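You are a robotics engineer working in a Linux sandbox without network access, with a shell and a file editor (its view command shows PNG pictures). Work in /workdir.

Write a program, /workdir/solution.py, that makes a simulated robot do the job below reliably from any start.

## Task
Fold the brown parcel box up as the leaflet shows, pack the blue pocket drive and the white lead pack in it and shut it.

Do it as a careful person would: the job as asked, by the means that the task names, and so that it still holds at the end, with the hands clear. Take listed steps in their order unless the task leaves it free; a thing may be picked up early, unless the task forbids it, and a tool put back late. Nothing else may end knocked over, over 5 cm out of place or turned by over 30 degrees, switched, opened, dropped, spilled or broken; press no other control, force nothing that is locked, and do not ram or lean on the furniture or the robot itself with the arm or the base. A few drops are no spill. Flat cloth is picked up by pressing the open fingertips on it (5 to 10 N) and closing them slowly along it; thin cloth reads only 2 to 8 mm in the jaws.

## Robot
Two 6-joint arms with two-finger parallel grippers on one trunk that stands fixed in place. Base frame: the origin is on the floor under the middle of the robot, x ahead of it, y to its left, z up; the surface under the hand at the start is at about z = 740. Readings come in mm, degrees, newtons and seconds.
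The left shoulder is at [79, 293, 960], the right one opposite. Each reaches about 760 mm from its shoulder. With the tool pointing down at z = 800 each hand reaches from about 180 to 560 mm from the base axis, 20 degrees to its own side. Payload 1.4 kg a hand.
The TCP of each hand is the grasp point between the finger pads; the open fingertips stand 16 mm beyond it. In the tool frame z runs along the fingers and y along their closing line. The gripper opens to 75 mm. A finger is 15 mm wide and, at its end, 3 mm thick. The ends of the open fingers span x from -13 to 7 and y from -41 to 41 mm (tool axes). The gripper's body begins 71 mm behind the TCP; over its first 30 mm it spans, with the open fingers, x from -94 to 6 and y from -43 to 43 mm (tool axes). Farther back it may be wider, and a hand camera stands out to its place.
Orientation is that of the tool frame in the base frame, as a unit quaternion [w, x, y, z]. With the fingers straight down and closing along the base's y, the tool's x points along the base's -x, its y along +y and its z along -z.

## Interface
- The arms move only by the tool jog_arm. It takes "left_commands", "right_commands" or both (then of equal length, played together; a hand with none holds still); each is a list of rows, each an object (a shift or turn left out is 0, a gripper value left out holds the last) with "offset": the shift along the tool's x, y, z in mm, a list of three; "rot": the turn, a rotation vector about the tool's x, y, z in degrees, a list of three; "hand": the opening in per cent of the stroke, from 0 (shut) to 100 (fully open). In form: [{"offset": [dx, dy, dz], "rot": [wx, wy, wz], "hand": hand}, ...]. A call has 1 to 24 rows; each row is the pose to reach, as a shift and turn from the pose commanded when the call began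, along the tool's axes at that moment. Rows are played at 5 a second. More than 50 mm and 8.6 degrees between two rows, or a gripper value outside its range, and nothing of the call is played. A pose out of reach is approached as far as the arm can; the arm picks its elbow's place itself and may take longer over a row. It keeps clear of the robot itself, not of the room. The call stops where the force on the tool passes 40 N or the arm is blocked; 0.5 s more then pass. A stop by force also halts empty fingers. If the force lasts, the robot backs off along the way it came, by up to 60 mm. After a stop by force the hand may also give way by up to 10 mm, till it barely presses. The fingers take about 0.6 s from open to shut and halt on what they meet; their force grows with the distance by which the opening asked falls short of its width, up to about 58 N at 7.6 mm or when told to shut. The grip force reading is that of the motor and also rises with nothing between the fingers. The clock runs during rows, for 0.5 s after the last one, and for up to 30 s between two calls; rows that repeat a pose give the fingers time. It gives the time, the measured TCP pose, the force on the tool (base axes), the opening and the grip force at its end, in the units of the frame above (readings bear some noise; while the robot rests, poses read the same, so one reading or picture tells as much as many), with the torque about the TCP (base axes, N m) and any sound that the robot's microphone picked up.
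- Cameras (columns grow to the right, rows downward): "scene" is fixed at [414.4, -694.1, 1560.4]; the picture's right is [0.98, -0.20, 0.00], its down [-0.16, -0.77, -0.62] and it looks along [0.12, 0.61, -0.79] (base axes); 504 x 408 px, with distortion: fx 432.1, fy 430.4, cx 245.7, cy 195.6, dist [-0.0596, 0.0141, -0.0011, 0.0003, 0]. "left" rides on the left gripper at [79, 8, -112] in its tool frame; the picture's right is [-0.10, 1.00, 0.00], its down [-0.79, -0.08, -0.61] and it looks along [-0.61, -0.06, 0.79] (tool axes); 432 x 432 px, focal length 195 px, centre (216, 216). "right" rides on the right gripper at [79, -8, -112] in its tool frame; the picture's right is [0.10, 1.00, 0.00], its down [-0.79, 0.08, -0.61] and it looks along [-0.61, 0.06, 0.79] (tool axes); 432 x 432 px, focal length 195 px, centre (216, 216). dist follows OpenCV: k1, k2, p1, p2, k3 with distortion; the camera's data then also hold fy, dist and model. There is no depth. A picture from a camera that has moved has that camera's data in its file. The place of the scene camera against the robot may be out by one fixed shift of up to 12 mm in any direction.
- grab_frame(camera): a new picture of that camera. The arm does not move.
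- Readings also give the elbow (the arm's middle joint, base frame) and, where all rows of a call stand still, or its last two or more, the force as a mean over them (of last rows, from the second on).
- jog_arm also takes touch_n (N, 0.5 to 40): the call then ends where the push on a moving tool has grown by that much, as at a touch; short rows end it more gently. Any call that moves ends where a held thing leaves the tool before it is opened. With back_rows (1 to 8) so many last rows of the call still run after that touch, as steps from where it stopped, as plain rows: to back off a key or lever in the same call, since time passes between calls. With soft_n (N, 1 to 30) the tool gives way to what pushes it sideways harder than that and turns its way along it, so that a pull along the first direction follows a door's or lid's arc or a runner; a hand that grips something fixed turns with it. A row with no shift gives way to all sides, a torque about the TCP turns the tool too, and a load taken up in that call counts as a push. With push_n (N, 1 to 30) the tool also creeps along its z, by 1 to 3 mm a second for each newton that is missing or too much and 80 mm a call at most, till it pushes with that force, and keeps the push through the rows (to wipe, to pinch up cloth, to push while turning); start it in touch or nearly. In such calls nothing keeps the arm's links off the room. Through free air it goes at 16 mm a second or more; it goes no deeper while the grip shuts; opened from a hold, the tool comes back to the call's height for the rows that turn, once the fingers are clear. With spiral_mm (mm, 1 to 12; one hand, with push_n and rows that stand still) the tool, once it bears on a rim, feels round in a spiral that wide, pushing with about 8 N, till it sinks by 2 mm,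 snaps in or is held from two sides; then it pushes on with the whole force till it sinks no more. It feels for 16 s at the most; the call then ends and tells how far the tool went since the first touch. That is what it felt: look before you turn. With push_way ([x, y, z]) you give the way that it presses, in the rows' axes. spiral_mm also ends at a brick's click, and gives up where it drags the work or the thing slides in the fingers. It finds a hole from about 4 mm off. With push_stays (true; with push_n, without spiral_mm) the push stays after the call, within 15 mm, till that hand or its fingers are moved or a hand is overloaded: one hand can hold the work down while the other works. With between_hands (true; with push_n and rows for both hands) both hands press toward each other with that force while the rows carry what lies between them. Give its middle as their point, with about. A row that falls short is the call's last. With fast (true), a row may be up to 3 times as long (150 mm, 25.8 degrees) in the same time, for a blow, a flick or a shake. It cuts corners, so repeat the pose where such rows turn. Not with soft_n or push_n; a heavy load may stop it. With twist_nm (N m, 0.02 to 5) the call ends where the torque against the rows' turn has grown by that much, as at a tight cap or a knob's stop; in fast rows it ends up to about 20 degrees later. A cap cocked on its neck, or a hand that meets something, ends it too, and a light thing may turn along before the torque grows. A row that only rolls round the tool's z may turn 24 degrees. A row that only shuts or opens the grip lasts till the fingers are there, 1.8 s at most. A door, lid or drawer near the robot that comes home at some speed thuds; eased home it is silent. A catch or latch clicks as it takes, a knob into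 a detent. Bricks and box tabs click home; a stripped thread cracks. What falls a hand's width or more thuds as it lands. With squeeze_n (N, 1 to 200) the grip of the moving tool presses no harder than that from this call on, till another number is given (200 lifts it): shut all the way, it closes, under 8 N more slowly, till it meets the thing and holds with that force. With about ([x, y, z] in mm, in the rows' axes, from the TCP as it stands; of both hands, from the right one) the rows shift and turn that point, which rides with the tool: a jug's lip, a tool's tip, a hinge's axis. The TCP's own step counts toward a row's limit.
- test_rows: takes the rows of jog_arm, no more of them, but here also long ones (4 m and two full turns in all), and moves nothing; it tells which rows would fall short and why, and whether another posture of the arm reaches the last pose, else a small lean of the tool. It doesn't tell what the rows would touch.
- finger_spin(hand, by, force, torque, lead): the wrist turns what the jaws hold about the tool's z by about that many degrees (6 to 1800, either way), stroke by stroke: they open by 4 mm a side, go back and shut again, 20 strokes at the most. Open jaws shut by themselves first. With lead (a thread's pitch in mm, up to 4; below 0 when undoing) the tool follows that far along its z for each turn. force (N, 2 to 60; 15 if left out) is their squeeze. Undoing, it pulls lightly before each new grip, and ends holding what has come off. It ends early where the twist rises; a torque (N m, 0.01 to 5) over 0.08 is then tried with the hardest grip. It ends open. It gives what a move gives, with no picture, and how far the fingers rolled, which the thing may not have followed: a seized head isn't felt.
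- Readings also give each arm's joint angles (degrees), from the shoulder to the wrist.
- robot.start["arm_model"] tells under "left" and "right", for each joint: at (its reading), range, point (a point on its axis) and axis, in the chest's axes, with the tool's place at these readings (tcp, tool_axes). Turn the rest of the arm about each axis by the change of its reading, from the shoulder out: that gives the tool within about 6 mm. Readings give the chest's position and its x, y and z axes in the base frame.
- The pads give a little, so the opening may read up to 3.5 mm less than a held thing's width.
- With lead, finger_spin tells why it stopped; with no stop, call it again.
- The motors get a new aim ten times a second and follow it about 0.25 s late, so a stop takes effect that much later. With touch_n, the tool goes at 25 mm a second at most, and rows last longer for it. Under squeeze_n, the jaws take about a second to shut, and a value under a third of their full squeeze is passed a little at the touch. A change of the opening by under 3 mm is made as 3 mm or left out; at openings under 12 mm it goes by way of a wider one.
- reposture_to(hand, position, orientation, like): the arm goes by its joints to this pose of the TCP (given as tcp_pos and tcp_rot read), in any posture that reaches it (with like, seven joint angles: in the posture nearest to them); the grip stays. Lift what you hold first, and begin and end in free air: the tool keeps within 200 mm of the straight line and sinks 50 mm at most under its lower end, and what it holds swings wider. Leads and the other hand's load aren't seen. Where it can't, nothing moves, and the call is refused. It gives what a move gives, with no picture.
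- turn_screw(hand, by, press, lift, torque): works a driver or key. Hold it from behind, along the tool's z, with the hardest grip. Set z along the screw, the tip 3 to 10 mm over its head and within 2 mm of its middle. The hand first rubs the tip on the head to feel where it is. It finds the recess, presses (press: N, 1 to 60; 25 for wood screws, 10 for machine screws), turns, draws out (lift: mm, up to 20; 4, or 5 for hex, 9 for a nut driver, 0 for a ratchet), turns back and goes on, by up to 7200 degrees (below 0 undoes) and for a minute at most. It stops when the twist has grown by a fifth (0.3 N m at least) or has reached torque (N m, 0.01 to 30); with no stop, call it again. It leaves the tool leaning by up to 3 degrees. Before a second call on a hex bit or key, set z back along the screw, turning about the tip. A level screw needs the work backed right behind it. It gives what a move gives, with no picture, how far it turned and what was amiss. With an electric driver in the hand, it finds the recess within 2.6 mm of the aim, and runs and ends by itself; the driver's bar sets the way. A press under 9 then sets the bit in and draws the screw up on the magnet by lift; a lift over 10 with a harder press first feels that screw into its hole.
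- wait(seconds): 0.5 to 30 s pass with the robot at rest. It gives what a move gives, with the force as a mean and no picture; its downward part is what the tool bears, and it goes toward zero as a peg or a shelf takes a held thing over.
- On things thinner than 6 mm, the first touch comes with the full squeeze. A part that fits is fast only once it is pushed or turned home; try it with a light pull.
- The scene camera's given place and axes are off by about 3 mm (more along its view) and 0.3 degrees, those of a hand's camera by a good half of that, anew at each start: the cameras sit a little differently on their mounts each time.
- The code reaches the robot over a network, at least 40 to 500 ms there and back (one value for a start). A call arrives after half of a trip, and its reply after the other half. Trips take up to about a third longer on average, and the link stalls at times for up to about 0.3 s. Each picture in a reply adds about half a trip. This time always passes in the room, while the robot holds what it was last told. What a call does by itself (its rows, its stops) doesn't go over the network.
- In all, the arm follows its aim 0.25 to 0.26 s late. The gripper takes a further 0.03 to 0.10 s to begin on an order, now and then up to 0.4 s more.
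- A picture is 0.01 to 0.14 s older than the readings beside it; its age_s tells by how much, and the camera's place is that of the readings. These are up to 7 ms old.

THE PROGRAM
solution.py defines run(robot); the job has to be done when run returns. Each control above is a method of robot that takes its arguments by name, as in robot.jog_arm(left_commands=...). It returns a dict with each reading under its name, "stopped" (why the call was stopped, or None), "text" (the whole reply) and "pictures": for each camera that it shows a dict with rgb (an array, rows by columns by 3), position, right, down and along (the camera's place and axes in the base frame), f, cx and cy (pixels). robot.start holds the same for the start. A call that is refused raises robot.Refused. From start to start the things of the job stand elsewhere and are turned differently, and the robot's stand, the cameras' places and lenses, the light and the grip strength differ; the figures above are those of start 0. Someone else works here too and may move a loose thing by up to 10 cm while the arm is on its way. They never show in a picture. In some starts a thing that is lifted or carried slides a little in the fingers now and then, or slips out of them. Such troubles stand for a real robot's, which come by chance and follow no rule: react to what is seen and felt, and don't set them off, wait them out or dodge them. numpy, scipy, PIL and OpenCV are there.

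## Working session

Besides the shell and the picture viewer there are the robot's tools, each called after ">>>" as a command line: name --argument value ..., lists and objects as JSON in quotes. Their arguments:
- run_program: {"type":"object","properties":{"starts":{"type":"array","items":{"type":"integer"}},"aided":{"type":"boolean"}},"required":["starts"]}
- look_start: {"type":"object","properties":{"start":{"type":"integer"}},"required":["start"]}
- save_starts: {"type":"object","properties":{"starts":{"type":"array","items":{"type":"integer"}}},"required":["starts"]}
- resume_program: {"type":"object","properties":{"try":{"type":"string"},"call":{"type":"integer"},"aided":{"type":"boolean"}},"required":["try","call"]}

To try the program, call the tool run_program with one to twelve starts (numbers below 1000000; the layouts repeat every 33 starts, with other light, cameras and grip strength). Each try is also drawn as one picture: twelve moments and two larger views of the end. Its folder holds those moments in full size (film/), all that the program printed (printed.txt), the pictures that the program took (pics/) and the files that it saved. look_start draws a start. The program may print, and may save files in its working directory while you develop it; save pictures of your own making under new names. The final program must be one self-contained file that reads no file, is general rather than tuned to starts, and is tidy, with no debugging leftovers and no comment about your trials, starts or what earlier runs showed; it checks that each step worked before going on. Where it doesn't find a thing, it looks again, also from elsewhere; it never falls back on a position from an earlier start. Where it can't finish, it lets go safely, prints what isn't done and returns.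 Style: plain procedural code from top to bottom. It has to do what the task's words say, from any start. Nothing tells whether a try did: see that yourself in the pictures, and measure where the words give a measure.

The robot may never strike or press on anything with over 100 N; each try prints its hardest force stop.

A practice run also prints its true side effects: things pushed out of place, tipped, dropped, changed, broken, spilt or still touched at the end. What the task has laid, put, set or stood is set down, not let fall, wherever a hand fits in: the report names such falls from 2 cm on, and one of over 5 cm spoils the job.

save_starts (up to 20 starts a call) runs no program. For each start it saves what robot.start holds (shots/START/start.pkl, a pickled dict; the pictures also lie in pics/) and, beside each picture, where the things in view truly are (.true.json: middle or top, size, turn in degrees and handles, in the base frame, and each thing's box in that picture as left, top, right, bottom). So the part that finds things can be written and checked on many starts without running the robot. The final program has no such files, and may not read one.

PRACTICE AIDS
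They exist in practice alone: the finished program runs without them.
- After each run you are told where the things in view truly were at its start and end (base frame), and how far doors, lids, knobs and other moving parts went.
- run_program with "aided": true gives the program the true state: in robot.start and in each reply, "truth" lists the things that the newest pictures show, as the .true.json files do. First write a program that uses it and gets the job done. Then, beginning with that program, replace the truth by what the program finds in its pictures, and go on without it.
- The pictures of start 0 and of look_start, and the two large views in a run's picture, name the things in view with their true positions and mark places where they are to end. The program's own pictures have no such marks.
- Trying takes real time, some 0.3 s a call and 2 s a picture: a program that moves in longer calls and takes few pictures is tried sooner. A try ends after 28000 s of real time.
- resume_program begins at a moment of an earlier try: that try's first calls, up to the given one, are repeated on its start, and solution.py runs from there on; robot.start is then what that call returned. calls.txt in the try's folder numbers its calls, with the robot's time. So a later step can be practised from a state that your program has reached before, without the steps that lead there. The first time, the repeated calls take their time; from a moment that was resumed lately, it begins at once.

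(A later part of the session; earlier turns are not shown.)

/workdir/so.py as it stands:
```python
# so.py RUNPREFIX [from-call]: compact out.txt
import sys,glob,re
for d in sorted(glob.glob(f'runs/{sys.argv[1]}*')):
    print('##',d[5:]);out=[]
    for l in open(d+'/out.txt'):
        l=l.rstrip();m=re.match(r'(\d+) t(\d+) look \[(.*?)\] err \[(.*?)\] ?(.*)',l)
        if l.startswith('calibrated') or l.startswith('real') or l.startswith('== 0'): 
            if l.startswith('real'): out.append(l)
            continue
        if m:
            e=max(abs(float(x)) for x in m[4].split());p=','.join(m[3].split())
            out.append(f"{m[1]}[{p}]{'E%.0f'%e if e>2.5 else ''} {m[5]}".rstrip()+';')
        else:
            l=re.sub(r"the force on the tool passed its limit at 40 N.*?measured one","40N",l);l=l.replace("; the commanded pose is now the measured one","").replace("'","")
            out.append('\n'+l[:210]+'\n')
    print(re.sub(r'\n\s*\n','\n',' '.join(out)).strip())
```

```bash
cd /workdir; cat f/f_place.py f/h_items.py f/x_dev.py mk.py cl.py
```

```text
# ---------------------------------------------------------------- where the box has to lie

def spread_over(frames, points):
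    return points @ frames[:, :3, :3].transpose(0, 2, 1) + frames[:, None, :3, 3]


def gap_to(item, points):
    """How far points in the room are from the item, seen from above."""
    return (np.abs(at(inv(pose_of(item)), points)[..., :2]) - item['half']).max(-1)


def swept_points(job):
    """Points of the box and of the hands during a job (hand: waypoints), in the box's frame."""
    points = [points_of(S['box'])]
    for path in job.values():
        for waypoint in path[::3] + path[-1:]:
            tips = [(0, s * (waypoint['jaws'] / 2 + 5), TIP) for s in MARK]
            points.append(at(waypoint['pose'], np.vstack([TOOL_CORNERS, tips])))
    return np.vstack(points)


def job_margins(places, job, items):
    """For each place of the box, the least margin of a job: in reach, in room, and in table under what is pressed."""
    box = S['box']
    B = on_table(places, box['flip'])
    points = swept_points(job)
    spots = spread_over(B, points)
    pressed = [point['point'] for path in job.values() for point in path if point['push'][2] < -7]
    margins = [(charted('room', spots) + 0.3 * points[:, 2] - 6).min(1) / 3,
               (charted('footing', spread_over(B, np.array([NONE, 70 * Y]))).min(1) - 45) / 3]
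    margins += [(gap_to(item, spots[:, points[:, 2] < 30]) - 8).min(1) / 3 for item in items if not item['floor']]
    if pressed:
        margins.append(charted('footing', spread_over(B, np.array(pressed))).min(1) / 3)
    for hand, path in job.items():
        poses = np.array([point['pose'] for point in path[::3] + path[-1:]]) @ np.diag([1, box['flip'], 1, 1])
        margins.append(reach_margin(hand, B[:, None] @ poses).min(1))
    if len(job) > 1:
        margins.append(15 - np.abs(wrapped(places[:, 2] - 90 - 90 * box['flip'])))
    return np.min(margins, 0)


def place_distance(places, place):
    return np.hypot(np.linalg.norm(places[:, :2] - place[:2], axis=1), 3 * wrapped(places[:, 2] - place[2]))


def square_places(swing):
    return lattice(range(300, 530, 8), range(-300, 110, 12), 90 + 90 * S['box']['flip'] + around(swing, 6))


def choose_home(jobs):
    """The place that best suits all the jobs for two hands; one that is clear of the items if there is such."""
    places = square_places(6)
    places = places[np.abs(places[:, 1]) < 140]
    cost = 0.012 * place_distance(places, np.array([390, -80, 90 + 90 * S['box']['flip']]))
    for items in (S['items'], []):
        margins = np.array([job_margins(places, job, items) for job in jobs])
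        best = (np.minimum(margins, 5).mean(0) + np.minimum(margins.min(0), 5) - cost).argmax()
        if margins[:, best].min() > 3:
            break
    S['home'] = places[best]


def drag(options, shift):
    """Presses with the best of the options (hand, waypoint in the room) and slides what lies under the fingers."""
    def worth(option):
        hand, start = option
        trailing = (at(start['pose'], WRIST_IN_TOOL) - start['point']) @ unit(shift)
        ends = [start, beside(start, shift), beside(start, 70 * Z)]
        return min(reach_margin(hand, np.array([end['pose'] for end in ends])).min(), 6, trailing + 25,
                   charted('footing', np.array([end['point'] for end in ends])).min() / 6)

    hand, start = max(options, key=worth)
    if worth((hand, start)) < 0:
        return None
    park(other(hand))
    rise(hand, free_height())
    travel(hand, beside(start, 70 * Z))
    follow_in_room({hand: [beside(start, z * Z) for z in (10, 2)]}, 20)
    path = [beside(start, 2 * Z)] * 2 + [beside(start, shift + 2 * Z)]
    follow_in_room({hand: path}, 12, push_n=5, push_way=(start['pose'][:3, :3].T @ -Z).tolist())
    rise(hand, 70)
    return hand


def drag_blank(place):
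    B, shift = pose_of(S['box']), np.array([*(place - S['box']['place'])[:2], 0])
    options = [(hand, touch(at(B, (x, y, CARD)), tool_axes(side * B[:3, 1], lean), jaws=OPEN))
               for lean in (0, 20) for x in (0, -35, 35) for y in (40, 0, 110, 190, -50)
               for hand in HANDS[::-1] for side in MARK]
    for share in (1, 0.7, 0.4):
        hand = drag(options, 1.3 * share * shift + 18 * unit(shift))
        if hand:
            S['box']['place'] = S['box']['place'] + share * shift
            return hand
    raise Failed('the blank cannot be reached')


def carry_box(place):
    """Pinches a raised side wall and slides the box by it as far toward the place as the arm reaches."""
    box, options = S['box'], []
    change = np.append((place - box['place'])[:2], wrapped(place[2] - box['place'][2]))
    for share, lean, y, s, out, h in lattice((1, 0.7, 0.4), (0, 20), (0, -25, 25), (1, -1), (1, -1), (1, 0)):
        angle = box['angles']['side' + MARK[s]]
        if angle > 40:
            pinch = touch((s * HALF_X, y, 27), tool_axes(out * Y, lean))
            over = beside(pinch, (30 * s * cos(angle), 0, 0), 38)
            poses = on_table(box['place'] + np.outer(np.linspace(0, share, 8), change), box['flip'])
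            path = [moved(B, beside(pinch, 2 * Z)) for B in poses]
            ends = [[moved(B, beside(over, z * Z)) for z in (60, 0)] for B in poses[[0, -1]]]
            margin = reach_margin(HANDS[int(h)], np.array([point['pose'] for point in path + ends[0] + ends[1]])).min()
            options.append((min(margin, 4) + 3 * share, margin, HANDS[int(h)], share, path, ends))
    _, margin, hand, share, path, ends = max(options, key=lambda option: option[0])
    if margin < 0:
        raise Failed('the box cannot be reached')
    park(other(hand))
    rise(hand, free_height())
    travel(hand, beside(ends[0][0], Z * (free_height() - 100)))
    follow_in_room({hand: ends[0]}, 25)
    follow_in_room({hand: [beside(path[0], -2 * Z)]}, 10, 2, squeeze_n=200)
    follow_in_room({hand: path + [beside(path[-1], -2 * Z)]}, 20)
    box['place'] = box['place'] + share * change
    follow_in_room({hand: [beside(path[-1], -2 * Z, 8), ends[1][1], ends[1][1], ends[1][0]]}, 25)
    return hand


def ready_for(jobs):
    """Moves the box, if need be, to where one of these jobs can be done, and gives that job's number."""
    box = S['box']
    for moves in range(6):
        here = [job_margins(box['place'][None], job, S['items'])[0] for job in jobs]
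        if max(here) >= 1.5:
            break
        walls = max(box['angles']['side+'], box['angles']['side-']) > 40
        places = square_places(30) if walls else lattice(range(290, 530, 8), range(-340, 110, 12), box['place'][2:])
        margins = np.max([job_margins(places, job, S['items']) for job in jobs], 0)
        cost = 0.012 * place_distance(places, S['home']) + 0.006 * place_distance(places, box['place'])
        best = (np.minimum(margins, 6) + 2 * np.minimum(margins, 2.5) - cost).argmax()
        if margins[best] < max(here) + 1 or moves == 5:
            break
        hand = carry_box(places[best]) if walls else drag_blank(places[best])
        look_at_box({hand: 90 * outward(hand)[1]})
    if max(here) < -3:
        raise Failed('there is no place where the hands reach the box')
    return int(np.minimum(here, 2).argmax())


def outward(hand):
    """The way from the box to that hand's side of it, in the box's frame."""
    return Y if hand == S['back hand'] else -Y
# ---------------------------------------------------------------- the items

def grip_on(item, side, lean):
    """The waypoint that takes the item across its width, in the item's frame."""
    return touch((0, 4 * side, item['floor'] + 5 + lean / 10), tool_axes(side * Y, lean), jaws=2 * item['half'][0] + 16)


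def choose_grip(item):
    """The best margin of reach, with the hand, the camera's side and the lean that give it."""
    options = []
    for lean in (20, 28, 10):
        for hand in HANDS:
            for side in MARK:
                grip = moved(pose_of(item), grip_on(item, side, lean))
                poses = np.array([beside(grip, z * Z)['pose'] for z in (0, 80)])
                options.append((min(reach_margin(hand, poses).min(), 5), hand, side, lean))
    return max(options, key=lambda option: option[0])


def follow_item(item, view):
    """Updates the item's place from the view, if it fits; the item may lie on the table or on the card."""
    view = dict(view, table=view['table'] + view['card'])
    for reach in (16, 120):
        trial = dict(item)
        search_place([view], trial, reach, reach / 2)
        if fit_outline([view], trial, (8, 4, 3))[0] > 0.75:
            item['place'] = trial['place']
            return True
    return False


def look_at_item(item):
    hand = min(HANDS, key=lambda hand: np.linalg.norm(arm_base(hand)[:2] - item['place'][:2]) - 100 * SIDE[hand])
    park(other(hand))
    view = view_from(hand, pose_of(item)[:3, 3] + 20 * SIDE[hand] * Y, SIDE[hand] * Y, free_height())
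    if not follow_item(item, view):
        find_item(item)


def pull_nearer(item):
    """Lays a fingertip on an item that no grip reaches and draws it toward the left arm."""
    top = pose_of(item)[:3, 3] + item['thick'] * Z
    way = unit(np.array([330, 230, top[2]]) - top)
    back = unit((arm_base('left') - top) * (1, 1, 0))
    options = [('left', touch(top, turn(np.cross(Z, back), tilt) @ tool_axes(turn(Z, swing) @ back)))
               for tilt in (30, 40, 50, 60) for swing in (90, -90)]
    for distance in (min(130, np.linalg.norm(top[:2] - (330, 230))), 90, 60, 40):
        path = at(pose_of(item), points_of(item))[:, None] + np.outer(np.linspace(0, distance, 6), way)
        if all(gap_to(rest, path).min() > 5 for rest in S['items'] if rest is not item) and drag(options, distance * way):
            item['place'] = item['place'] + 0.9 * distance * way
            return look_at_item(item)
    raise Failed(f"the {item['name']} cannot be reached")


def within_reach(item):
    for _ in range(4):
        if choose_grip(item)[0] > 2:
            break
        look_at_item(item)
        if choose_grip(item)[0] <= 2:
            pull_nearer(item)
    return choose_grip(item)[1:]


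def take(item, hand, side, lean):
    """Comes over the item, looks where it lies now, and takes it."""
    grip = grip_on(item, side, lean)
    park(other(hand))
    rise(hand, free_height())
    for _ in range(3):
        aim = pose_of(item)
        travel(hand, moved(aim, beside(grip, Z * (free_height() - 25), OPEN)))
        if not follow_item(item, shoot(hand)):
            find_item(item)
            raise Failed(f"the {item['name']} lay elsewhere")
        if apart(aim, pose_of(item))[0] < 15:
            break
    grip = moved(pose_of(item), grip)
    if reach_margin(hand, grip['pose']) < 0:
        raise Failed(f"the {item['name']} lay out of that grip's reach")
    follow_in_room({hand: [beside(grip, z * Z) for z in (60, 35, 35, 15, 4, 0)]}, 30)
    follow_in_room({hand: [dict(grip, jaws=0)] * 6}, squeeze_n=25)
    check_grip(item, hand)


def check_grip(item, hand):
    if not -6 < S['reply'][hand + '_finger_gap'] - 2 * item['half'][0] < 3:
        raise Failed(f"the {item['name']} is not in the fingers")


def item_way(item, hand, grip, goal):
    """Waypoints that carry the gripped item to just over the goal, level, and no higher than what it passes needs."""
    start = pose_of(item)
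    spin = bearing(*(goal[:3, :3] @ start[:3, :3].T)[1::-1, 0])
    shares = np.linspace(0, 1, int(np.linalg.norm(goal[:2, 3] - start[:2, 3]) / 20) + 6)
    ways = [[frame(np.append((start + t * (goal - start))[:2, 3], TABLE), turn(Z, t * angle) @ start[:3, :3]) for t in shares]
            for angle in (spin, spin - 360 * np.sign(spin))]
    way = max(ways, key=lambda way: reach_margin(hand, np.array([frame(60 * Z) @ T @ grip['pose'] for T in way])).min())
    own = np.vstack([points_of(item) * (1, 1, 0), at(grip['pose'], TOOL_CORNERS) - 20 * Z])
    others = np.vstack([at(pose_of(thing), points_of(thing)) + thing['thick'] / 2 * Z
                        for thing in [S['box']] + S['items'] if thing is not item])
    heights = []
    for T in way:
        offsets = others - at(T, own)[:, None]
        heights.append(max([18.0, *(offsets[np.linalg.norm(offsets[..., :2], axis=-1) < 35, 2] + 12)]))
    heights = [max(heights[max(k - 1, 0):k + 2]) for k in range(len(way))]
    return [moved(frame(z * Z) @ T, dict(grip, jaws=0, push=1.5 * Z)) for T, z in zip(way, heights)]


def move_item(item, hand, side, lean, goal):
    """Takes the item and sets it down with its underside's middle at the goal (a frame in the room)."""
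    take(item, hand, side, lean)
    grip = grip_on(item, side, lean)
    way = item_way(item, hand, grip, goal)
    end = moved(goal @ frame(-item['floor'] * Z), dict(grip, jaws=0))
    height = way[-1]['point'][2] - end['point'][2]
    S['carrying'] = True
    follow_in_room({hand: way + [beside(end, height * Z)]}, 25)
    check_grip(item, hand)
    follow_in_room({hand: [beside(end, 8 * Z), beside(end, 3 * Z), end, dict(end, push=-2 * Z)]}, 15)
    S['carrying'] = False
    jaws = 2 * item['half'][0] + 7
    follow_in_room({hand: [beside(end, z * Z, jaws) for z in (0, 0, 0, 0, 15, 30, 85)]})
    item['place'] = np.array([*goal[:2, 3], bearing(goal[1, 0], goal[0, 0])])


def set_aside(item, zone):
    """Moves an item that lies in the zone of the work (points in the room) to the nearest free spot outside it."""
    def done():
        return gap_to(item, zone).min() > 14

    def act():
        hand, side, lean = within_reach(item)
        if done():
            return
        places = lattice(range(230, 600, 15), range(60, 440, 15), range(0, 360, 15))
        frames, grip = on_table(places), grip_on(item, side, lean)
        spots = spread_over(frames, points_of(item) * (1.4, 1.1, 0))
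        margins = [reach_margin(hand, frame(z * Z) @ frames @ grip['pose']) for z in (0, 80)]
        margins += [charted('footing', spots).min(1) / 2]
        margins += [(gap_to(rest, spots).min(1) - 15) / 3 for rest in S['items'] if rest is not item]
        busy = np.vstack([zone, at(pose_of(S['box']), points_of(S['box']))])
        margins.append([((np.abs(at(inv(T), busy)[:, :2]) - item['half']).max(1).min() - 20) / 3 for T in frames])
        best = (np.minimum(np.min(margins, 0), 7) - 0.004 * place_distance(places, item['place'])).argmax()
        move_item(item, hand, side, lean, frames[best])

    until(f"Setting the {item['name']} aside", done, act, 4)


def berth(item, s):
    """Where the item is let down in the box: along that side wall, tipped so that the finger clears the wall."""
    return frame((s * (62 - item['half'][0]), 4, CARD + item['half'][0] * sin(8)), turn(Y, -8 * s))


def packed(item):
    corners = at(inv(pose_of(S['box'])) @ pose_of(item), item['points'])
    return np.abs(corners[:, 0]).max() < 73 and -62 < corners[:, 1].min() and corners[:, 1].max() < 72


def pack_item(item, s):
    box, tried = S['box'], []

    def done():
        if tried:
            hand = tried[-1]
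            view = view_of_box(hand, 40 * outward(hand)[1])
            follow_box([view], {}, 16)
            if not follow_item(item, view):
                find_item(item)
            item['floor'] = CARD * (np.abs(at(inv(pose_of(box)), pose_of(item)[:3, 3])[:2]).max() < HALF_Y)
        return packed(item)

    def act():
        hand, side, lean = within_reach(item)
        inside = berth(item, s) @ frame(R=turn(Z, 0 if side * outward(hand)[1] > 0 else 180))
        end = moved(inside, grip_on(item, side, lean))
        ready_for([{hand: [beside(end, 70 * Z), end]}])
        tried.append(hand)
        move_item(item, hand, side, lean, pose_of(box) @ inside @ np.diag([box['flip'], 1, 1, 1]))
        item['floor'] = CARD

    until(f"Packing the {item['name']}", done, act, 5)
# ---- dev hooks (not part of the final program)
import sys,pickle,time,zlib,base64,traceback,os
np.set_printoptions(suppress=True,linewidth=220,precision=1)
_f=open('out.txt','w');_p=print
def print(*a): _p(*a,file=_f,flush=True)
SHORT={'right side':'side+','left side':'side-','right front ear':'front ear+','left front ear':'front ear-','right back ear':'back ear+','left back ear':'back ear-','front wall':'front','wall top':'top','inner wall':'inner','back wall':'back','lid':'lid','lid flap':'flap','right lid wing':'wing+','left lid wing':'wing-'}
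D=dict(looks=[],n=0,calls=[],shots=[],A={},P={},off=np.zeros(3))
def _truth(r):
    for t in r.get('truth') or []:
        if 'now' in t:
            n=SHORT.get(t['name'][17:],t['name'])
            D['A'][n]=t['now']
        elif 'centre' in t: D['P'][t['name']]=np.array([*t['centre'][:2],t['yaw'],t['centre'][2]-740,t.get('tilt',0)])
def TA():
    sw=str.maketrans('+-','-+') if S['box']['flip']<0 else {}
    return {k.translate(sw):v for k,v in D['A'].items()}
def ab(n): return n.replace('front ear','fe').replace('back ear','be').replace('side','s').replace('wing','w').replace('front','F').replace('inner','I').replace('top','T').replace('back','B').replace('lid','L').replace('flap','fl')
def state_line(only=None): return ' '.join(f'{ab(k)}{v:.0f}' if k[-1] not in '+-' else f'{ab(k)}:{v:.0f}' for k,v in sorted(TA().items()) if abs(v)>1.5 and (only is None or only(k)))
_call=call
def call(name,**a):
    r=_call(name,**a);D['n']+=1;_truth(r)
    if name=='grab_frame':
        D['shots'].append(dict(n=D['n'],cam=a['camera'],pic=r['pictures'][a['camera']],A=TA(),P=dict(D['P']),fit=dict(S['fit']),camera=dict(S['camera']),place=S['box']['place'],angles=dict(S['box']['angles']),flip=S['box']['flip']))
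    else:
        fr=sys._getframe(1);who=[]
        while fr:
            if fr.f_code.co_name not in('play','follow','follow_in_room','until','<lambda>','run','<listcomp>','<dictcomp>','_run','w'): who.append(fr.f_code.co_name+':'+str(fr.f_lineno))
            if fr.f_code.co_name=='run': break
            fr=fr.f_back
        B=pose_of(S['box']) if S['box']['place'] is not None else np.eye(4);tips={}
        for h in HANDS:
            if h+'_commands' in a: tips[h]=(at(inv(B),hand_now(h)['point']),B[:3,:3].T@r[h+'_contact_force'],r[h+'_finger_gap'],r[h+'_grasp_force'])
        odd=[l[:200] for l in r['text'].split('\n') if 'reach' in l or 'stopped' in l or 'heard' in l]
        D['calls'].append(dict(n=D['n'],t=r['time_s'],who=who[:3],tips=tips,A=TA(),P=dict(D['P']),odd=odd,place=S['box']['place']))
        if odd: print('  !!',D['n'],who[:2],odd)
    return r
def perr(thing,name,half=False):
    if name not in D['P']: return ''
    e=thing['place']-D['P'][name][:3]
    e[2]=wrapped(2*(e[2]-90))/2 if half else wrapped(e[2])
    return e
_shoot=shoot
def shoot(c):
    v=_shoot(c);v['n']=D['n'];return v
_follow_box=follow_box
def follow_box(views,creases,reach):
    b=S['box'];D['looks'].append(dict(n=[v['n'] for v in views],creases=dict(creases),reach=reach,place=b['place'],angles=dict(b['angles']),flip=b['flip'],off=D['off'],A=TA(),P=dict(D['P'])))
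    ok=_follow_box(views,creases,reach);A=TA()
    print(D['n'],'t%.0f'%S['reply']['time_s'],'look' if ok else 'LOOK FAILED',b['place'].round().astype(int),'err',perr(b,'brown parcel box')-D['off'] if A else '',' '.join(f"{ab(k)}={b['angles'][k]:.0f}({A.get(k,0):.0f})" for k in creases))
    return ok
_fit_arms=fit_arms
def fit_arms(s,r):
    D['mis']=_fit_arms(s,r);D['sight']=s;return D['mis']
_calibrate=calibrate
def calibrate():
    try: _calibrate()
    finally:
        if D['P']: D['off']=perr(S['box'],'brown parcel box')
        print('calibrated t',S['reply']['time_s'],'off',D['off'],'n',''.join(o['hand'][0] for o in D.get('sight',[])),'mis',D.get('mis',np.zeros(1)).round())
def save_state(k):
    st={key:v for key,v in S.items() if key not in('robot','reply','views')}
    pickle.dump(dict(S=st,k=k,n=D['n'],off=D['off'],t=S['reply']['time_s']),open(f'state{k}.pkl','wb'))
def run(robot):
    begin(robot);_truth(robot.start);k0=0;t0=time.time()
    try:
        if RESUME:
            R=pickle.loads(zlib.decompress(base64.b64decode(RESUME)));S.update(R['S']);k0=R['k'];D['n']=R['n'];D['off']=R['off']
        for k,step in enumerate(STEPS):
            if k<k0: continue
            if k>=STOP: break
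            save_state(k);print('==',k,step.__name__,'call',D['n'],'t',S['reply']['time_s'],state_line());step()
        else: k+=1
        save_state(k);print('END t',S['reply']['time_s'],state_line(),{n[:5]:p for n,p in D['P'].items()})
    except Exception:
        e=sys.exc_info()[1];print('FAILED',e if isinstance(e,Failed) else traceback.format_exc()[-900:],state_line())
    print('real',round(time.time()-t0))
    pickle.dump(D['shots'],open('shots.pkl','wb'));pickle.dump(D['calls'],open('calls.pkl','wb'));pickle.dump(D['looks'],open('looks.pkl','wb'))
# mk.py [final] [stop=K] [res=RUNDIR:K] : build solution.py from f/
import sys,glob,pickle,zlib,base64,py_compile
a=dict(x.split('=') if '=' in x else (x,1) for x in sys.argv[1:])
parts=[p for p in sorted(glob.glob('/workdir/f/*.py')) if '/x_' not in p]
s='\n\n\n'.join(open(p).read().rstrip() for p in parts)+'\n'
if 'final' not in a:
    R=None
    if 'res' in a:
        d,k=a['res'].split(':');d=(glob.glob(f'/workdir/runs/{d}') or glob.glob(f'/workdir/runs/{d}*'))[0];raw=open(f'{d}/state{k}.pkl','rb').read();R=base64.b64encode(zlib.compress(raw)).decode()
        st=pickle.loads(raw);print('resume',d.split('/')[-1],'call',st['n'],'t',st['t'],[l for l in open(d+'/calls.txt') if l.startswith(f"{st['n']} ")])
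    s+='\n\n'+open('/workdir/f/x_dev.py').read()+f"\nSTOP={a.get('stop',99)}\nRESUME={R!r}\n"
    if 'extra' in a: s+=open(f"/workdir/f/x_{a['extra']}.py").read()
open('/workdir/solution.py','w').write(s);py_compile.compile('/workdir/solution.py',doraise=True)
# cl.py RUNPREFIX n0 n1 : list calls
import sys,glob,pickle,numpy as np
np.set_printoptions(suppress=True,linewidth=220,precision=0)
d=(glob.glob(f"runs/{sys.argv[1]}") or glob.glob(f"runs/{sys.argv[1]}*"))[0];C=pickle.load(open(d+'/calls.pkl','rb'));a,b=int(sys.argv[2]),int(sys.argv[3]);keys=sys.argv[4:] 
def v(x): return '('+','.join(f'{t:.0f}' for t in x)+')'
for c in C:
    if a<=c['n']<=b:
        print(c['n'],'t%.0f'%c['t'],'<'.join(c['who'][:2]),' '.join(f"{h[0]} tip{v(t[0])} F{v(t[1])} g{t[2]:.0f}/{t[3]:.0f}" for h,t in c['tips'].items()),' '.join(f"{k}={c['A'].get(k,0):.0f}" for k in keys),v(c['P']['brown parcel box']) if 'brown parcel box' in c['P'] else '',*c['odd'])
```

```bash
cd /workdir; ls runs | tail -12; cat f/x_e1.py; python3 so.py 055 | cut -c1-170 | head -120
```

```text
053_start0
053_start14
053_start2
053_start26
054_start0
054_start14
055_start0
055_start14
055_start2
056_start0
056_start14
056_start2
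VAR=[dict(inset=10,tilt=-5,squeeze=14,rows=6),dict(inset=10,tilt=-3,squeeze=14,rows=8),dict(inset=10,tilt=-5,squeeze=20,rows=6),dict(inset=16,tilt=-5,squeeze=14,rows=6),dict(inset=10,tilt=-7,squeeze=14,rows=6)]
def exp():
    k0=int(D['P']['brown parcel box'][0]//70)
    for i,name in enumerate(['flap','wing+','wing-','side+','side-']):
        PAR.update(VAR[(i+k0)%5]);print('VAR',name,PAR)
        try: fold_alone(name,5,1)
        except Failed: pass
    PAR.update(VAR[0])
    for name in ('side-','side+'):
        try: fold_alone(name,85,6)
        except Failed: pass
STEPS[2]=exp
## 055_start0
== 1 clear_the_table call 49 t 105.3
== 2 fold_sides call 49 t 105.3
 51[526,-118,167] s-=-1(0); 58[403,-100,162]; 66[407,-101,162] s-=-1(0); 74[410,-101,162] s-=-1(0); 82[414,-102,162] s-=1(1); 90[410,-101,162] s-=16(15); 98[397,-98,163] 
FAILED Folding the side- did not work s-:82
 real 286
## 055_start14
== 1 clear_the_table call 49 t 117.4
== 2 fold_sides call 49 t 117.4
 51[453,-99,189] s-=-1(0); 58[400,-86,191]; 68[402,-87,191] s-=3(3); 78[403,-86,191] s-=7(7); 88[389,-91,190] s-=23(21); 96[374,-95,191] s-=41(37); 104[372,-94,191] s-=69
  !! 120 [act:1111, fold_alone:1114] [stopped in row 8 (right hand): 40N]
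Folding the side-: stopped in row 8 (right hand): 40N.
 123[334,-106,195] s-=82(81) fe-=-2(-1) be-=-0(-1); 133[318,-114,196] s-=82(81) fe-=-1(-1) be-=-0(-1); 143[301,-119,198] s-=82(82) fe-=-2(-1) be-=-0(-1); 
FAILED Folding the side- did not work s-:82
 real 323
## 055_start2
== 1 clear_the_table call 49 t 117.5
== 2 fold_sides call 49 t 117.5
 51[337,-24,191] s-=-1(0); 61[341,-23,191] s-=-0(0); 71[342,-22,191] s-=0(1); 81[343,-23,191] s-=20(20); 
  !! 85 [act:1111, fold_alone:1114] [stopped in row 3 (right hand): 40N]
Folding the side-: stopped in row 3 (right hand): 40N.
 90[343,-23,191] s-=21(20); 100[327,-26,190] s-=37(33); 108[324,-26,190] s-=69(68) fe-=-1(-1) be-=-1(-1); 118[312,-28,191] s-=81(80) fe-=-1(0) be-=1(0); 
  !! 122 [act:1111, fold_alone:1114] [stopped in row 8 (right hand): 40N]
Folding the side-: stopped in row 8 (right hand): 40N.
 125[291,-35,193] s-=81(80) fe-=-1(0) be-=1(0); 135[278,-39,194] s-=83(82) fe-=-2(-1) be-=-0(-1); 
FAILED Folding the side- did not work s-:82
 real 310
```

```bash
cd /workdir; cat runs/056_start2/out.txt | cut -c1-200; python3 cl.py 056_start2 150 230 side+ side- | cut -c1-200
```

```text
== 0 look_around call 0 t 0.0 
calibrated t 104.7 off [8.9 0.2 0.2] n rrrrrrrrllllllll mis [4. 2. 2. 3. 4. 4. 2. 2. 3. 1. 2. 3. 2. 2. 2. 2.]
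== 1 clear_the_table call 49 t 117.9 
== 2 exp call 49 t 117.9 
VAR flap {'inset': 10, 'tilt': -7, 'squeeze': 14, 'rows': 6, 'lead': 4}
51 t123 look [337 -24 191] err [ 0.1 -0.4  0. ] fl=-1(0)
59 t142 look [336 -23 191] err [ 0.1 -1.   0.1] fl=16(16)
VAR wing+ {'inset': 10, 'tilt': -5, 'squeeze': 14, 'rows': 6, 'lead': 4}
61 t144 look [336 -22 191] err [ 0.5 -0.5  0.1] w+=-1(0)
69 t160 look [336 -22 191] err [-0.8  0.2 -0.1] w+=9(9)
VAR wing- {'inset': 10, 'tilt': -3, 'squeeze': 14, 'rows': 8, 'lead': 4}
71 t161 look [337 -22 191] err [ 0.  -0.  -0.2] w-=-1(0)
79 t177 look [334 -21 191] err [-0.8 -0.3 -0.5] w-=22(21)
VAR side+ {'inset': 10, 'tilt': -5, 'squeeze': 20, 'rows': 6, 'lead': 4}
81 t179 look [334 -22 191] err [-0.7 -1.2 -0.7] s+=-1(0)
  !! 82 ['travel:606', 'go_to:610'] ["right hand out of reach, approached as far as the arm can: row 6 (row 6: the arm would meet the robot's body; short by 5.0 mm and 1.0 degrees)"]
  !! 83 ['travel:606', 'go_to:610'] ["right hand out of reach, approached as far as the arm can: row 1 (row 1: the arm would meet the robot's body; short by 5.0 mm and 1.0 degrees)"]
  !! 84 ['act:1122', 'fold_alone:1127'] ["right hand out of reach, approached as far as the arm can: row 2 (row 2: the arm would meet the robot's body; short by 20.0 mm and 0.0 degrees)"]
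Folding the side+: a pose was out of reach.
87 t189 look [333 -21 191] err [-1.5 -0.5 -0.5] s+=-1(0)
VAR side- {'inset': 16, 'tilt': -5, 'squeeze': 14, 'rows': 6, 'lead': 4}
89 t191 look [333 -21 191] err [-1.4 -0.  -0.5] s-=-1(0)
99 t218 look [331 -23 190] err [ 0.  -0.8 -0.2] s-=11(12)
101 t219 look [330 -22 190] err [-0.8 -0.3 -0.1] s-=11(12)
109 t237 look [316 -27 191] err [ 0.5 -1.5 -0.1] s-=32(29)
117 t256 look [310 -28 191] err [ 0.1 -1.   0.2] s-=64(62)
  !! 121 ['act:1124', 'fold_alone:1127'] ['stopped in row 2 (right hand): the force on the tool passed its limit at 40 N (the readings are from after the stop); the commanded pose is now the measured 
Folding the side-: stopped in row 2 (right hand): the force on the tool passed its limit at 40 N (the readings are from after the stop); the commanded pose is now the measured one.
124 t271 look [289 -34 191] err [ 0.4 -0.5 -0.7] s-=63(62) fe-=-1(0) be-=1(0)
134 t292 look [280 -37 192] err [-0.8 -0.3 -0.1] s-=78(77) fe-=-3(-1) be-=-1(-1)
144 t313 look [269 -43 193] err [ 0.6 -1.  -0.3] s-=83(82) fe-=-1(-0) be-=0(-0)
154 t334 look [257 -49 194] err [ 0.6 -0.8 -0.3] s-=84(83) fe-=-1(-0) be-=0(-0)
156 t336 look [255 -48 194] err [-0.5 -0.6 -0. ] s+=-1(0)
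164 t355 look [387 -85 179] err [ 0.7 -0.8 -0.1] 
172 t370 look [384 -84 179] err [-1.1  0.6 -0.3] s+=6(6)
180 t389 look [369 -94 174] err [-0.6  0.5 -0.3] 
188 t404 look [372 -94 174] err [-1.4  0.4 -0.5] s+=10(11)
196 t420 look [379 -95 173] err [-0.9  0.4  0.3] s+=10(11)
204 t436 look [387 -97 172] err [-0.3  0.  -0.5] s+=20(20)
212 t451 look [394 -99 171] err [-0.5  0.3 -0.4] s+=26(26)
220 t470 look [363 -95 173] err [-0.8 -0.5 -0.2] 
228 t486 look [372 -98 172] err [-0.9  0.5 -0.1] s+=33(32)
END t 485.6 fl16 s+:32 s-:82 w+:9 w-:21 {'brown': array([364., -99., 172.,   1.,   0.]), 'blue ': array([448., 198., -48.,   8.,   0.]), 'white': array([317., 272., 179.,  10.,   0.]), 'leafl': array(
real 551
150 t328 act:1124<fold_alone:1127 r tip(-39,1,14) F(3,-1,14) g46/0 side+=0 side-=116 (244,-49,-166,1,0)
151 t331 act:1124<fold_alone:1127 r tip(-66,0,96) F(2,1,-1) g75/0 side+=0 side-=83 (247,-48,-166,2,0)
152 t332 rise:626<view_from:694 r tip(-67,-1,110) F(0,-1,-1) g75/0 side+=0 side-=83 (247,-48,-166,2,0)
153 t334 travel:606<view_from:695 r tip(-1,70,112) F(-2,-0,-0) g75/0 side+=0 side-=83 (247,-48,-166,2,0)
155 t336 travel:606<view_from:695 r tip(-2,71,112) F(-2,-1,0) g75/0 side+=0 side-=83 (247,-48,-166,2,0)
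157 t341 travel:606<carry_box:1002 r tip(-86,1,99) F(-2,-2,1) g45/0 side+=0 side-=83 (247,-48,-166,2,0)
158 t343 carry_box:1003<ready_for:1025 r tip(-87,0,31) F(0,1,0) g39/0 side+=0 side-=83 (247,-48,-166,2,0)
159 t344 carry_box:1004<ready_for:1025 r tip(-85,1,30) F(-3,-1,1) g2/54 side+=0 side-=90 (247,-48,-166,2,0)
160 t348 carry_box:1005<ready_for:1025 r tip(-202,89,30) F(5,1,1) g2/54 side+=0 side-=90 (378,-84,179,2,0)
161 t351 carry_box:1007<ready_for:1025 r tip(-87,2,88) F(-9,-6,0) g38/0 side+=0 side-=83 (377,-84,179,2,0)
162 t352 rise:626<view_from:694 r tip(-87,4,111) F(-9,-5,0) g38/0 side+=0 side-=83 (377,-84,179,2,0)
163 t355 travel:606<view_from:695 r tip(1,89,112) F(-4,-1,0) g75/0 side+=0 side-=83 (377,-84,179,2,0)
165 t358 travel:606<go_to:610 r tip(106,-1,57) F(1,1,2) g70/0 side+=0 side-=83 (377,-84,179,2,0)
166 t360 act:1122<fold_alone:1127 r tip(113,1,-2) F(-5,-1,20) g70/0 side+=0 side-=83 (377,-84,179,2,0)
167 t362 act:1124<fold_alone:1127 r tip(113,1,-2) F(-1,-3,17) g52/13 side+=0 side-=83 (371,-84,179,1,0)
168 t364 act:1124<fold_alone:1127 r tip(97,-2,12) F(7,2,11) g41/0 side+=6 side-=83 (376,-84,179,1,0)
169 t367 act:1124<fold_alone:1127 r tip(109,-1,94) F(-3,-3,-0) g75/0 side+=6 side-=83 (376,-85,179,1,0)
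170 t368 rise:626<view_from:694 r tip(109,-1,110) F(1,0,-1) g75/0 side+=6 side-=83 (376,-85,179,1,0)
171 t370 travel:606<view_from:695 r tip(1,72,112) F(-1,-0,-0) g75/0 side+=6 side-=83 (376,-85,179,1,0)
173 t377 travel:606<carry_box:1002 r tip(-87,2,99) F(4,2,1) g40/0 side+=6 side-=83 (376,-85,179,1,0)
174 t378 carry_box:1003<ready_for:1025 r tip(-88,0,30) F(1,2,1) g37/0 side+=6 side-=83 (376,-85,179,1,0)
175 t380 carry_box:1004<ready_for:1025 r tip(-84,0,29) F(-4,-2,1) g2/54 side+=6 side-=90 (375,-84,178,1,0)
176 t383 carry_box:1005<ready_for:1025 r tip(-71,20,29) F(-3,-2,-1) g2/54 side+=6 side-=90 (361,-95,174,2,0)
177 t385 carry_box:1007<ready_for:1025 r tip(-86,-0,89) F(-8,-5,-1) g38/0 side+=6 side-=83 (361,-95,174,2,0)
178 t386 rise:626<view_from:694 r tip(-85,0,112) F(-8,-5,-0) g38/0 side+=6 side-=83 (361,-95,174,2,0)
179 t389 travel:606<view_from:695 r tip(0,92,111) F(-2,-1,0) g75/0 side+=6 side-=83 (361,-95,174,2,0)
181 t392 travel:606<go_to:610 r tip(101,-1,63) F(1,2,0) g75/0 side+=6 side-=83 (361,-95,174,2,0)
182 t394 act:1122<fold_alone:1127 r tip(109,-0,-2) F(-1,-2,16) g75/0 side+=6 side-=83 (361,-95,174,1,0)
183 t396 act:1124<fold_alone:1127 r tip(105,-0,-2) F(1,2,14) g59/9 side+=7 side-=83 (359,-94,174,1,0)
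184 t398 act:1124<fold_alone:1127 r tip(92,-3,14) F(8,1,11) g46/0 side+=11 side-=83 (364,-95,174,1,0)
185 t401 act:1124<fold_alone:1127 r tip(102,-1,96) F(-1,-1,-1) g75/0 side+=11 side-=83 (364,-95,174,1,0)
186 t403 rise:626<view_from:694 r tip(101,-1,111) F(3,3,-1) g75/0 side+=11 side-=83 (364,-95,174,1,0)
187 t404 travel:606<view_from:695 r tip(1,71,112) F(-3,-1,1) g75/0 side+=11 side-=83 (364,-95,174,1,0)
189 t407 travel:606<go_to:610 r tip(101,-1,67) F(2,3,0) g75/0 side+=11 side-=83 (364,-95,174,1,0)
190 t410 act:1122<fold_alone:1127 r tip(109,-0,-1) F(-2,-2,15) g75/1 side+=11 side-=83 (364,-95,174,1,0)
191 t412 act:1124<fold_alone:1127 r tip(106,-1,-1) F(-2,-1,14) g54/8 side+=12 side-=83 (362,-94,174,1,0)
192 t415 act:1124<fold_alone:1127 r tip(90,-4,13) F(8,3,11) g42/0 side+=11 side-=83 (371,-96,172,1,0)
193 t418 act:1124<fold_alone:1127 r tip(105,0,94) F(0,0,-2) g75/0 side+=11 side-=83 (371,-96,172,1,0)
194 t419 rise:626<view_from:694 r tip(106,0,110) F(-2,1,-3) g75/0 side+=11 side-=83 (371,-96,172,1,0)
195 t420 travel:606<view_from:695 r tip(0,72,113) F(-2,-0,-1) g75/0 side+=11 side-=83 (371,-96,172,1,0)
197 t423 travel:606<go_to:610 r tip(101,0,67) F(3,4,0) g75/0 side+=11 side-=83 (371,-96,172,1,0)
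198 t426 act:1122<fold_alone:1127 r tip(109,1,-2) F(-0,-0,17) g75/0 side+=11 side-=83 (371,-96,172,1,0)
199 t427 act:1124<fold_alone:1127 r tip(104,0,-2) F(-2,-2,16) g59/10 side+=11 side-=82 (369,-95,173,1,0)
200 t430 act:1124<fold_alone:1127 r tip(90,-3,14) F(3,-1,12) g44/14 side+=48 side-=82 (380,-97,171,1,0)
201 t433 act:1124<fold_alone:1127 r tip(104,-2,94) F(-0,-1,-1) g75/0 side+=20 side-=82 (378,-97,172,1,0)
202 t434 rise:626<view_from:694 r tip(104,-4,111) F(-0,1,-2) g75/0 side+=20 side-=82 (378,-97,172,1,0)
203 t436 travel:606<view_from:695 r tip(2,71,112) F(-1,-1,-1) g75/0 side+=20 side-=82 (378,-97,172,1,0)
205 t439 travel:606<go_to:610 r tip(98,-1,74) F(3,3,0) g75/0 side+=20 side-=82 (378,-97,172,1,0)
206 t441 act:1122<fold_alone:1127 r tip(106,0,-2) F(-1,-1,16) g75/0 side+=20 side-=82 (378,-97,172,1,0)
207 t443 act:1124<fold_alone:1127 r tip(101,1,-2) F(2,-0,17) g60/8 side+=20 side-=82 (376,-96,172,1,0)
208 t445 act:1124<fold_alone:1127 r tip(88,-3,13) F(7,1,14) g43/12 side+=59 side-=82 (388,-99,170,1,0)
209 t448 act:1124<fold_alone:1127 r tip(101,1,98) F(-1,-1,-0) g75/0 side+=26 side-=82 (386,-100,171,1,0)
210 t450 rise:626<view_from:694 r tip(101,2,113) F(-1,-2,-0) g75/0 side+=26 side-=82 (386,-100,171,1,0)
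211 t451 travel:606<view_from:695 r tip(1,71,112) F(3,1,-2) g75/0 side+=26 side-=82 (386,-100,171,1,0)
213 t458 travel:606<carry_box:1002 r tip(-87,2,101) F(-1,0,1) g39/0 side+=26 side-=82 (386,-100,171,1,0)
214 t460 carry_box:1003<ready_for:1025 r tip(-88,1,31) F(0,-1,1) g39/0 side+=26 side-=82 (386,-100,171,1,0)
215 t461 carry_box:1004<ready_for:1025 r tip(-85,2,30) F(-4,-1,2) g2/54 side+=26 side-=90 (387,-100,170,1,0)
216 t464 carry_box:1005<ready_for:1025 r tip(-54,-1,30) F(-3,-0,2) g2/54 side+=26 side-=90 (355,-96,173,2,0)
217 t466 carry_box:1007<ready_for:1025 r tip(-85,1,86) F(0,0,-1) g38/0 side+=26 side-=83 (355,-95,173,2,0)
218 t467 rise:626<view_from:694 r tip(-83,3,110) F(-1,1,-2) g38/0 side+=26 side-=83 (355,-95,173,2,0)
219 t470 travel:606<view_from:695 r tip(1,92,111) F(-3,-1,0) g75/0 side+=26 side-=83 (355,-95,173,2,0)
221 t473 travel:606<go_to:610 r tip(96,-0,81) F(2,2,0) g75/0 side+=26 side-=83 (355,-95,173,2,0)
222 t475 act:1122<fold_alone:1127 r tip(105,-0,-2) F(-3,-2,17) g75/0 side+=26 side-=83 (355,-95,173,1,0)
223 t477 act:1124<fold_alone:1127 r tip(101,0,-1) F(-1,-1,14) g58/6 side+=27 side-=83 (353,-95,173,1,0)
224 t480 act:1124<fold_alone:1127 r tip(84,-3,14) F(8,2,16) g38/8 side+=70 side-=83 (367,-98,171,1,0)
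225 t482 act:1124<fold_alone:1127 r tip(100,-0,95) F(0,0,-2) g75/0 side+=32 side-=82 (364,-99,172,1,0)
226 t484 rise:626<view_from:694 r tip(101,-1,110) F(-1,0,-1) g75/0 side+=32 side-=82 (364,-99,172,1,0)
227 t486 travel:606<view_from:695 r tip(1,69,110) F(-2,1,-0) g75/0 side+=32 side-=82 (364,-99,172,1,0)
```

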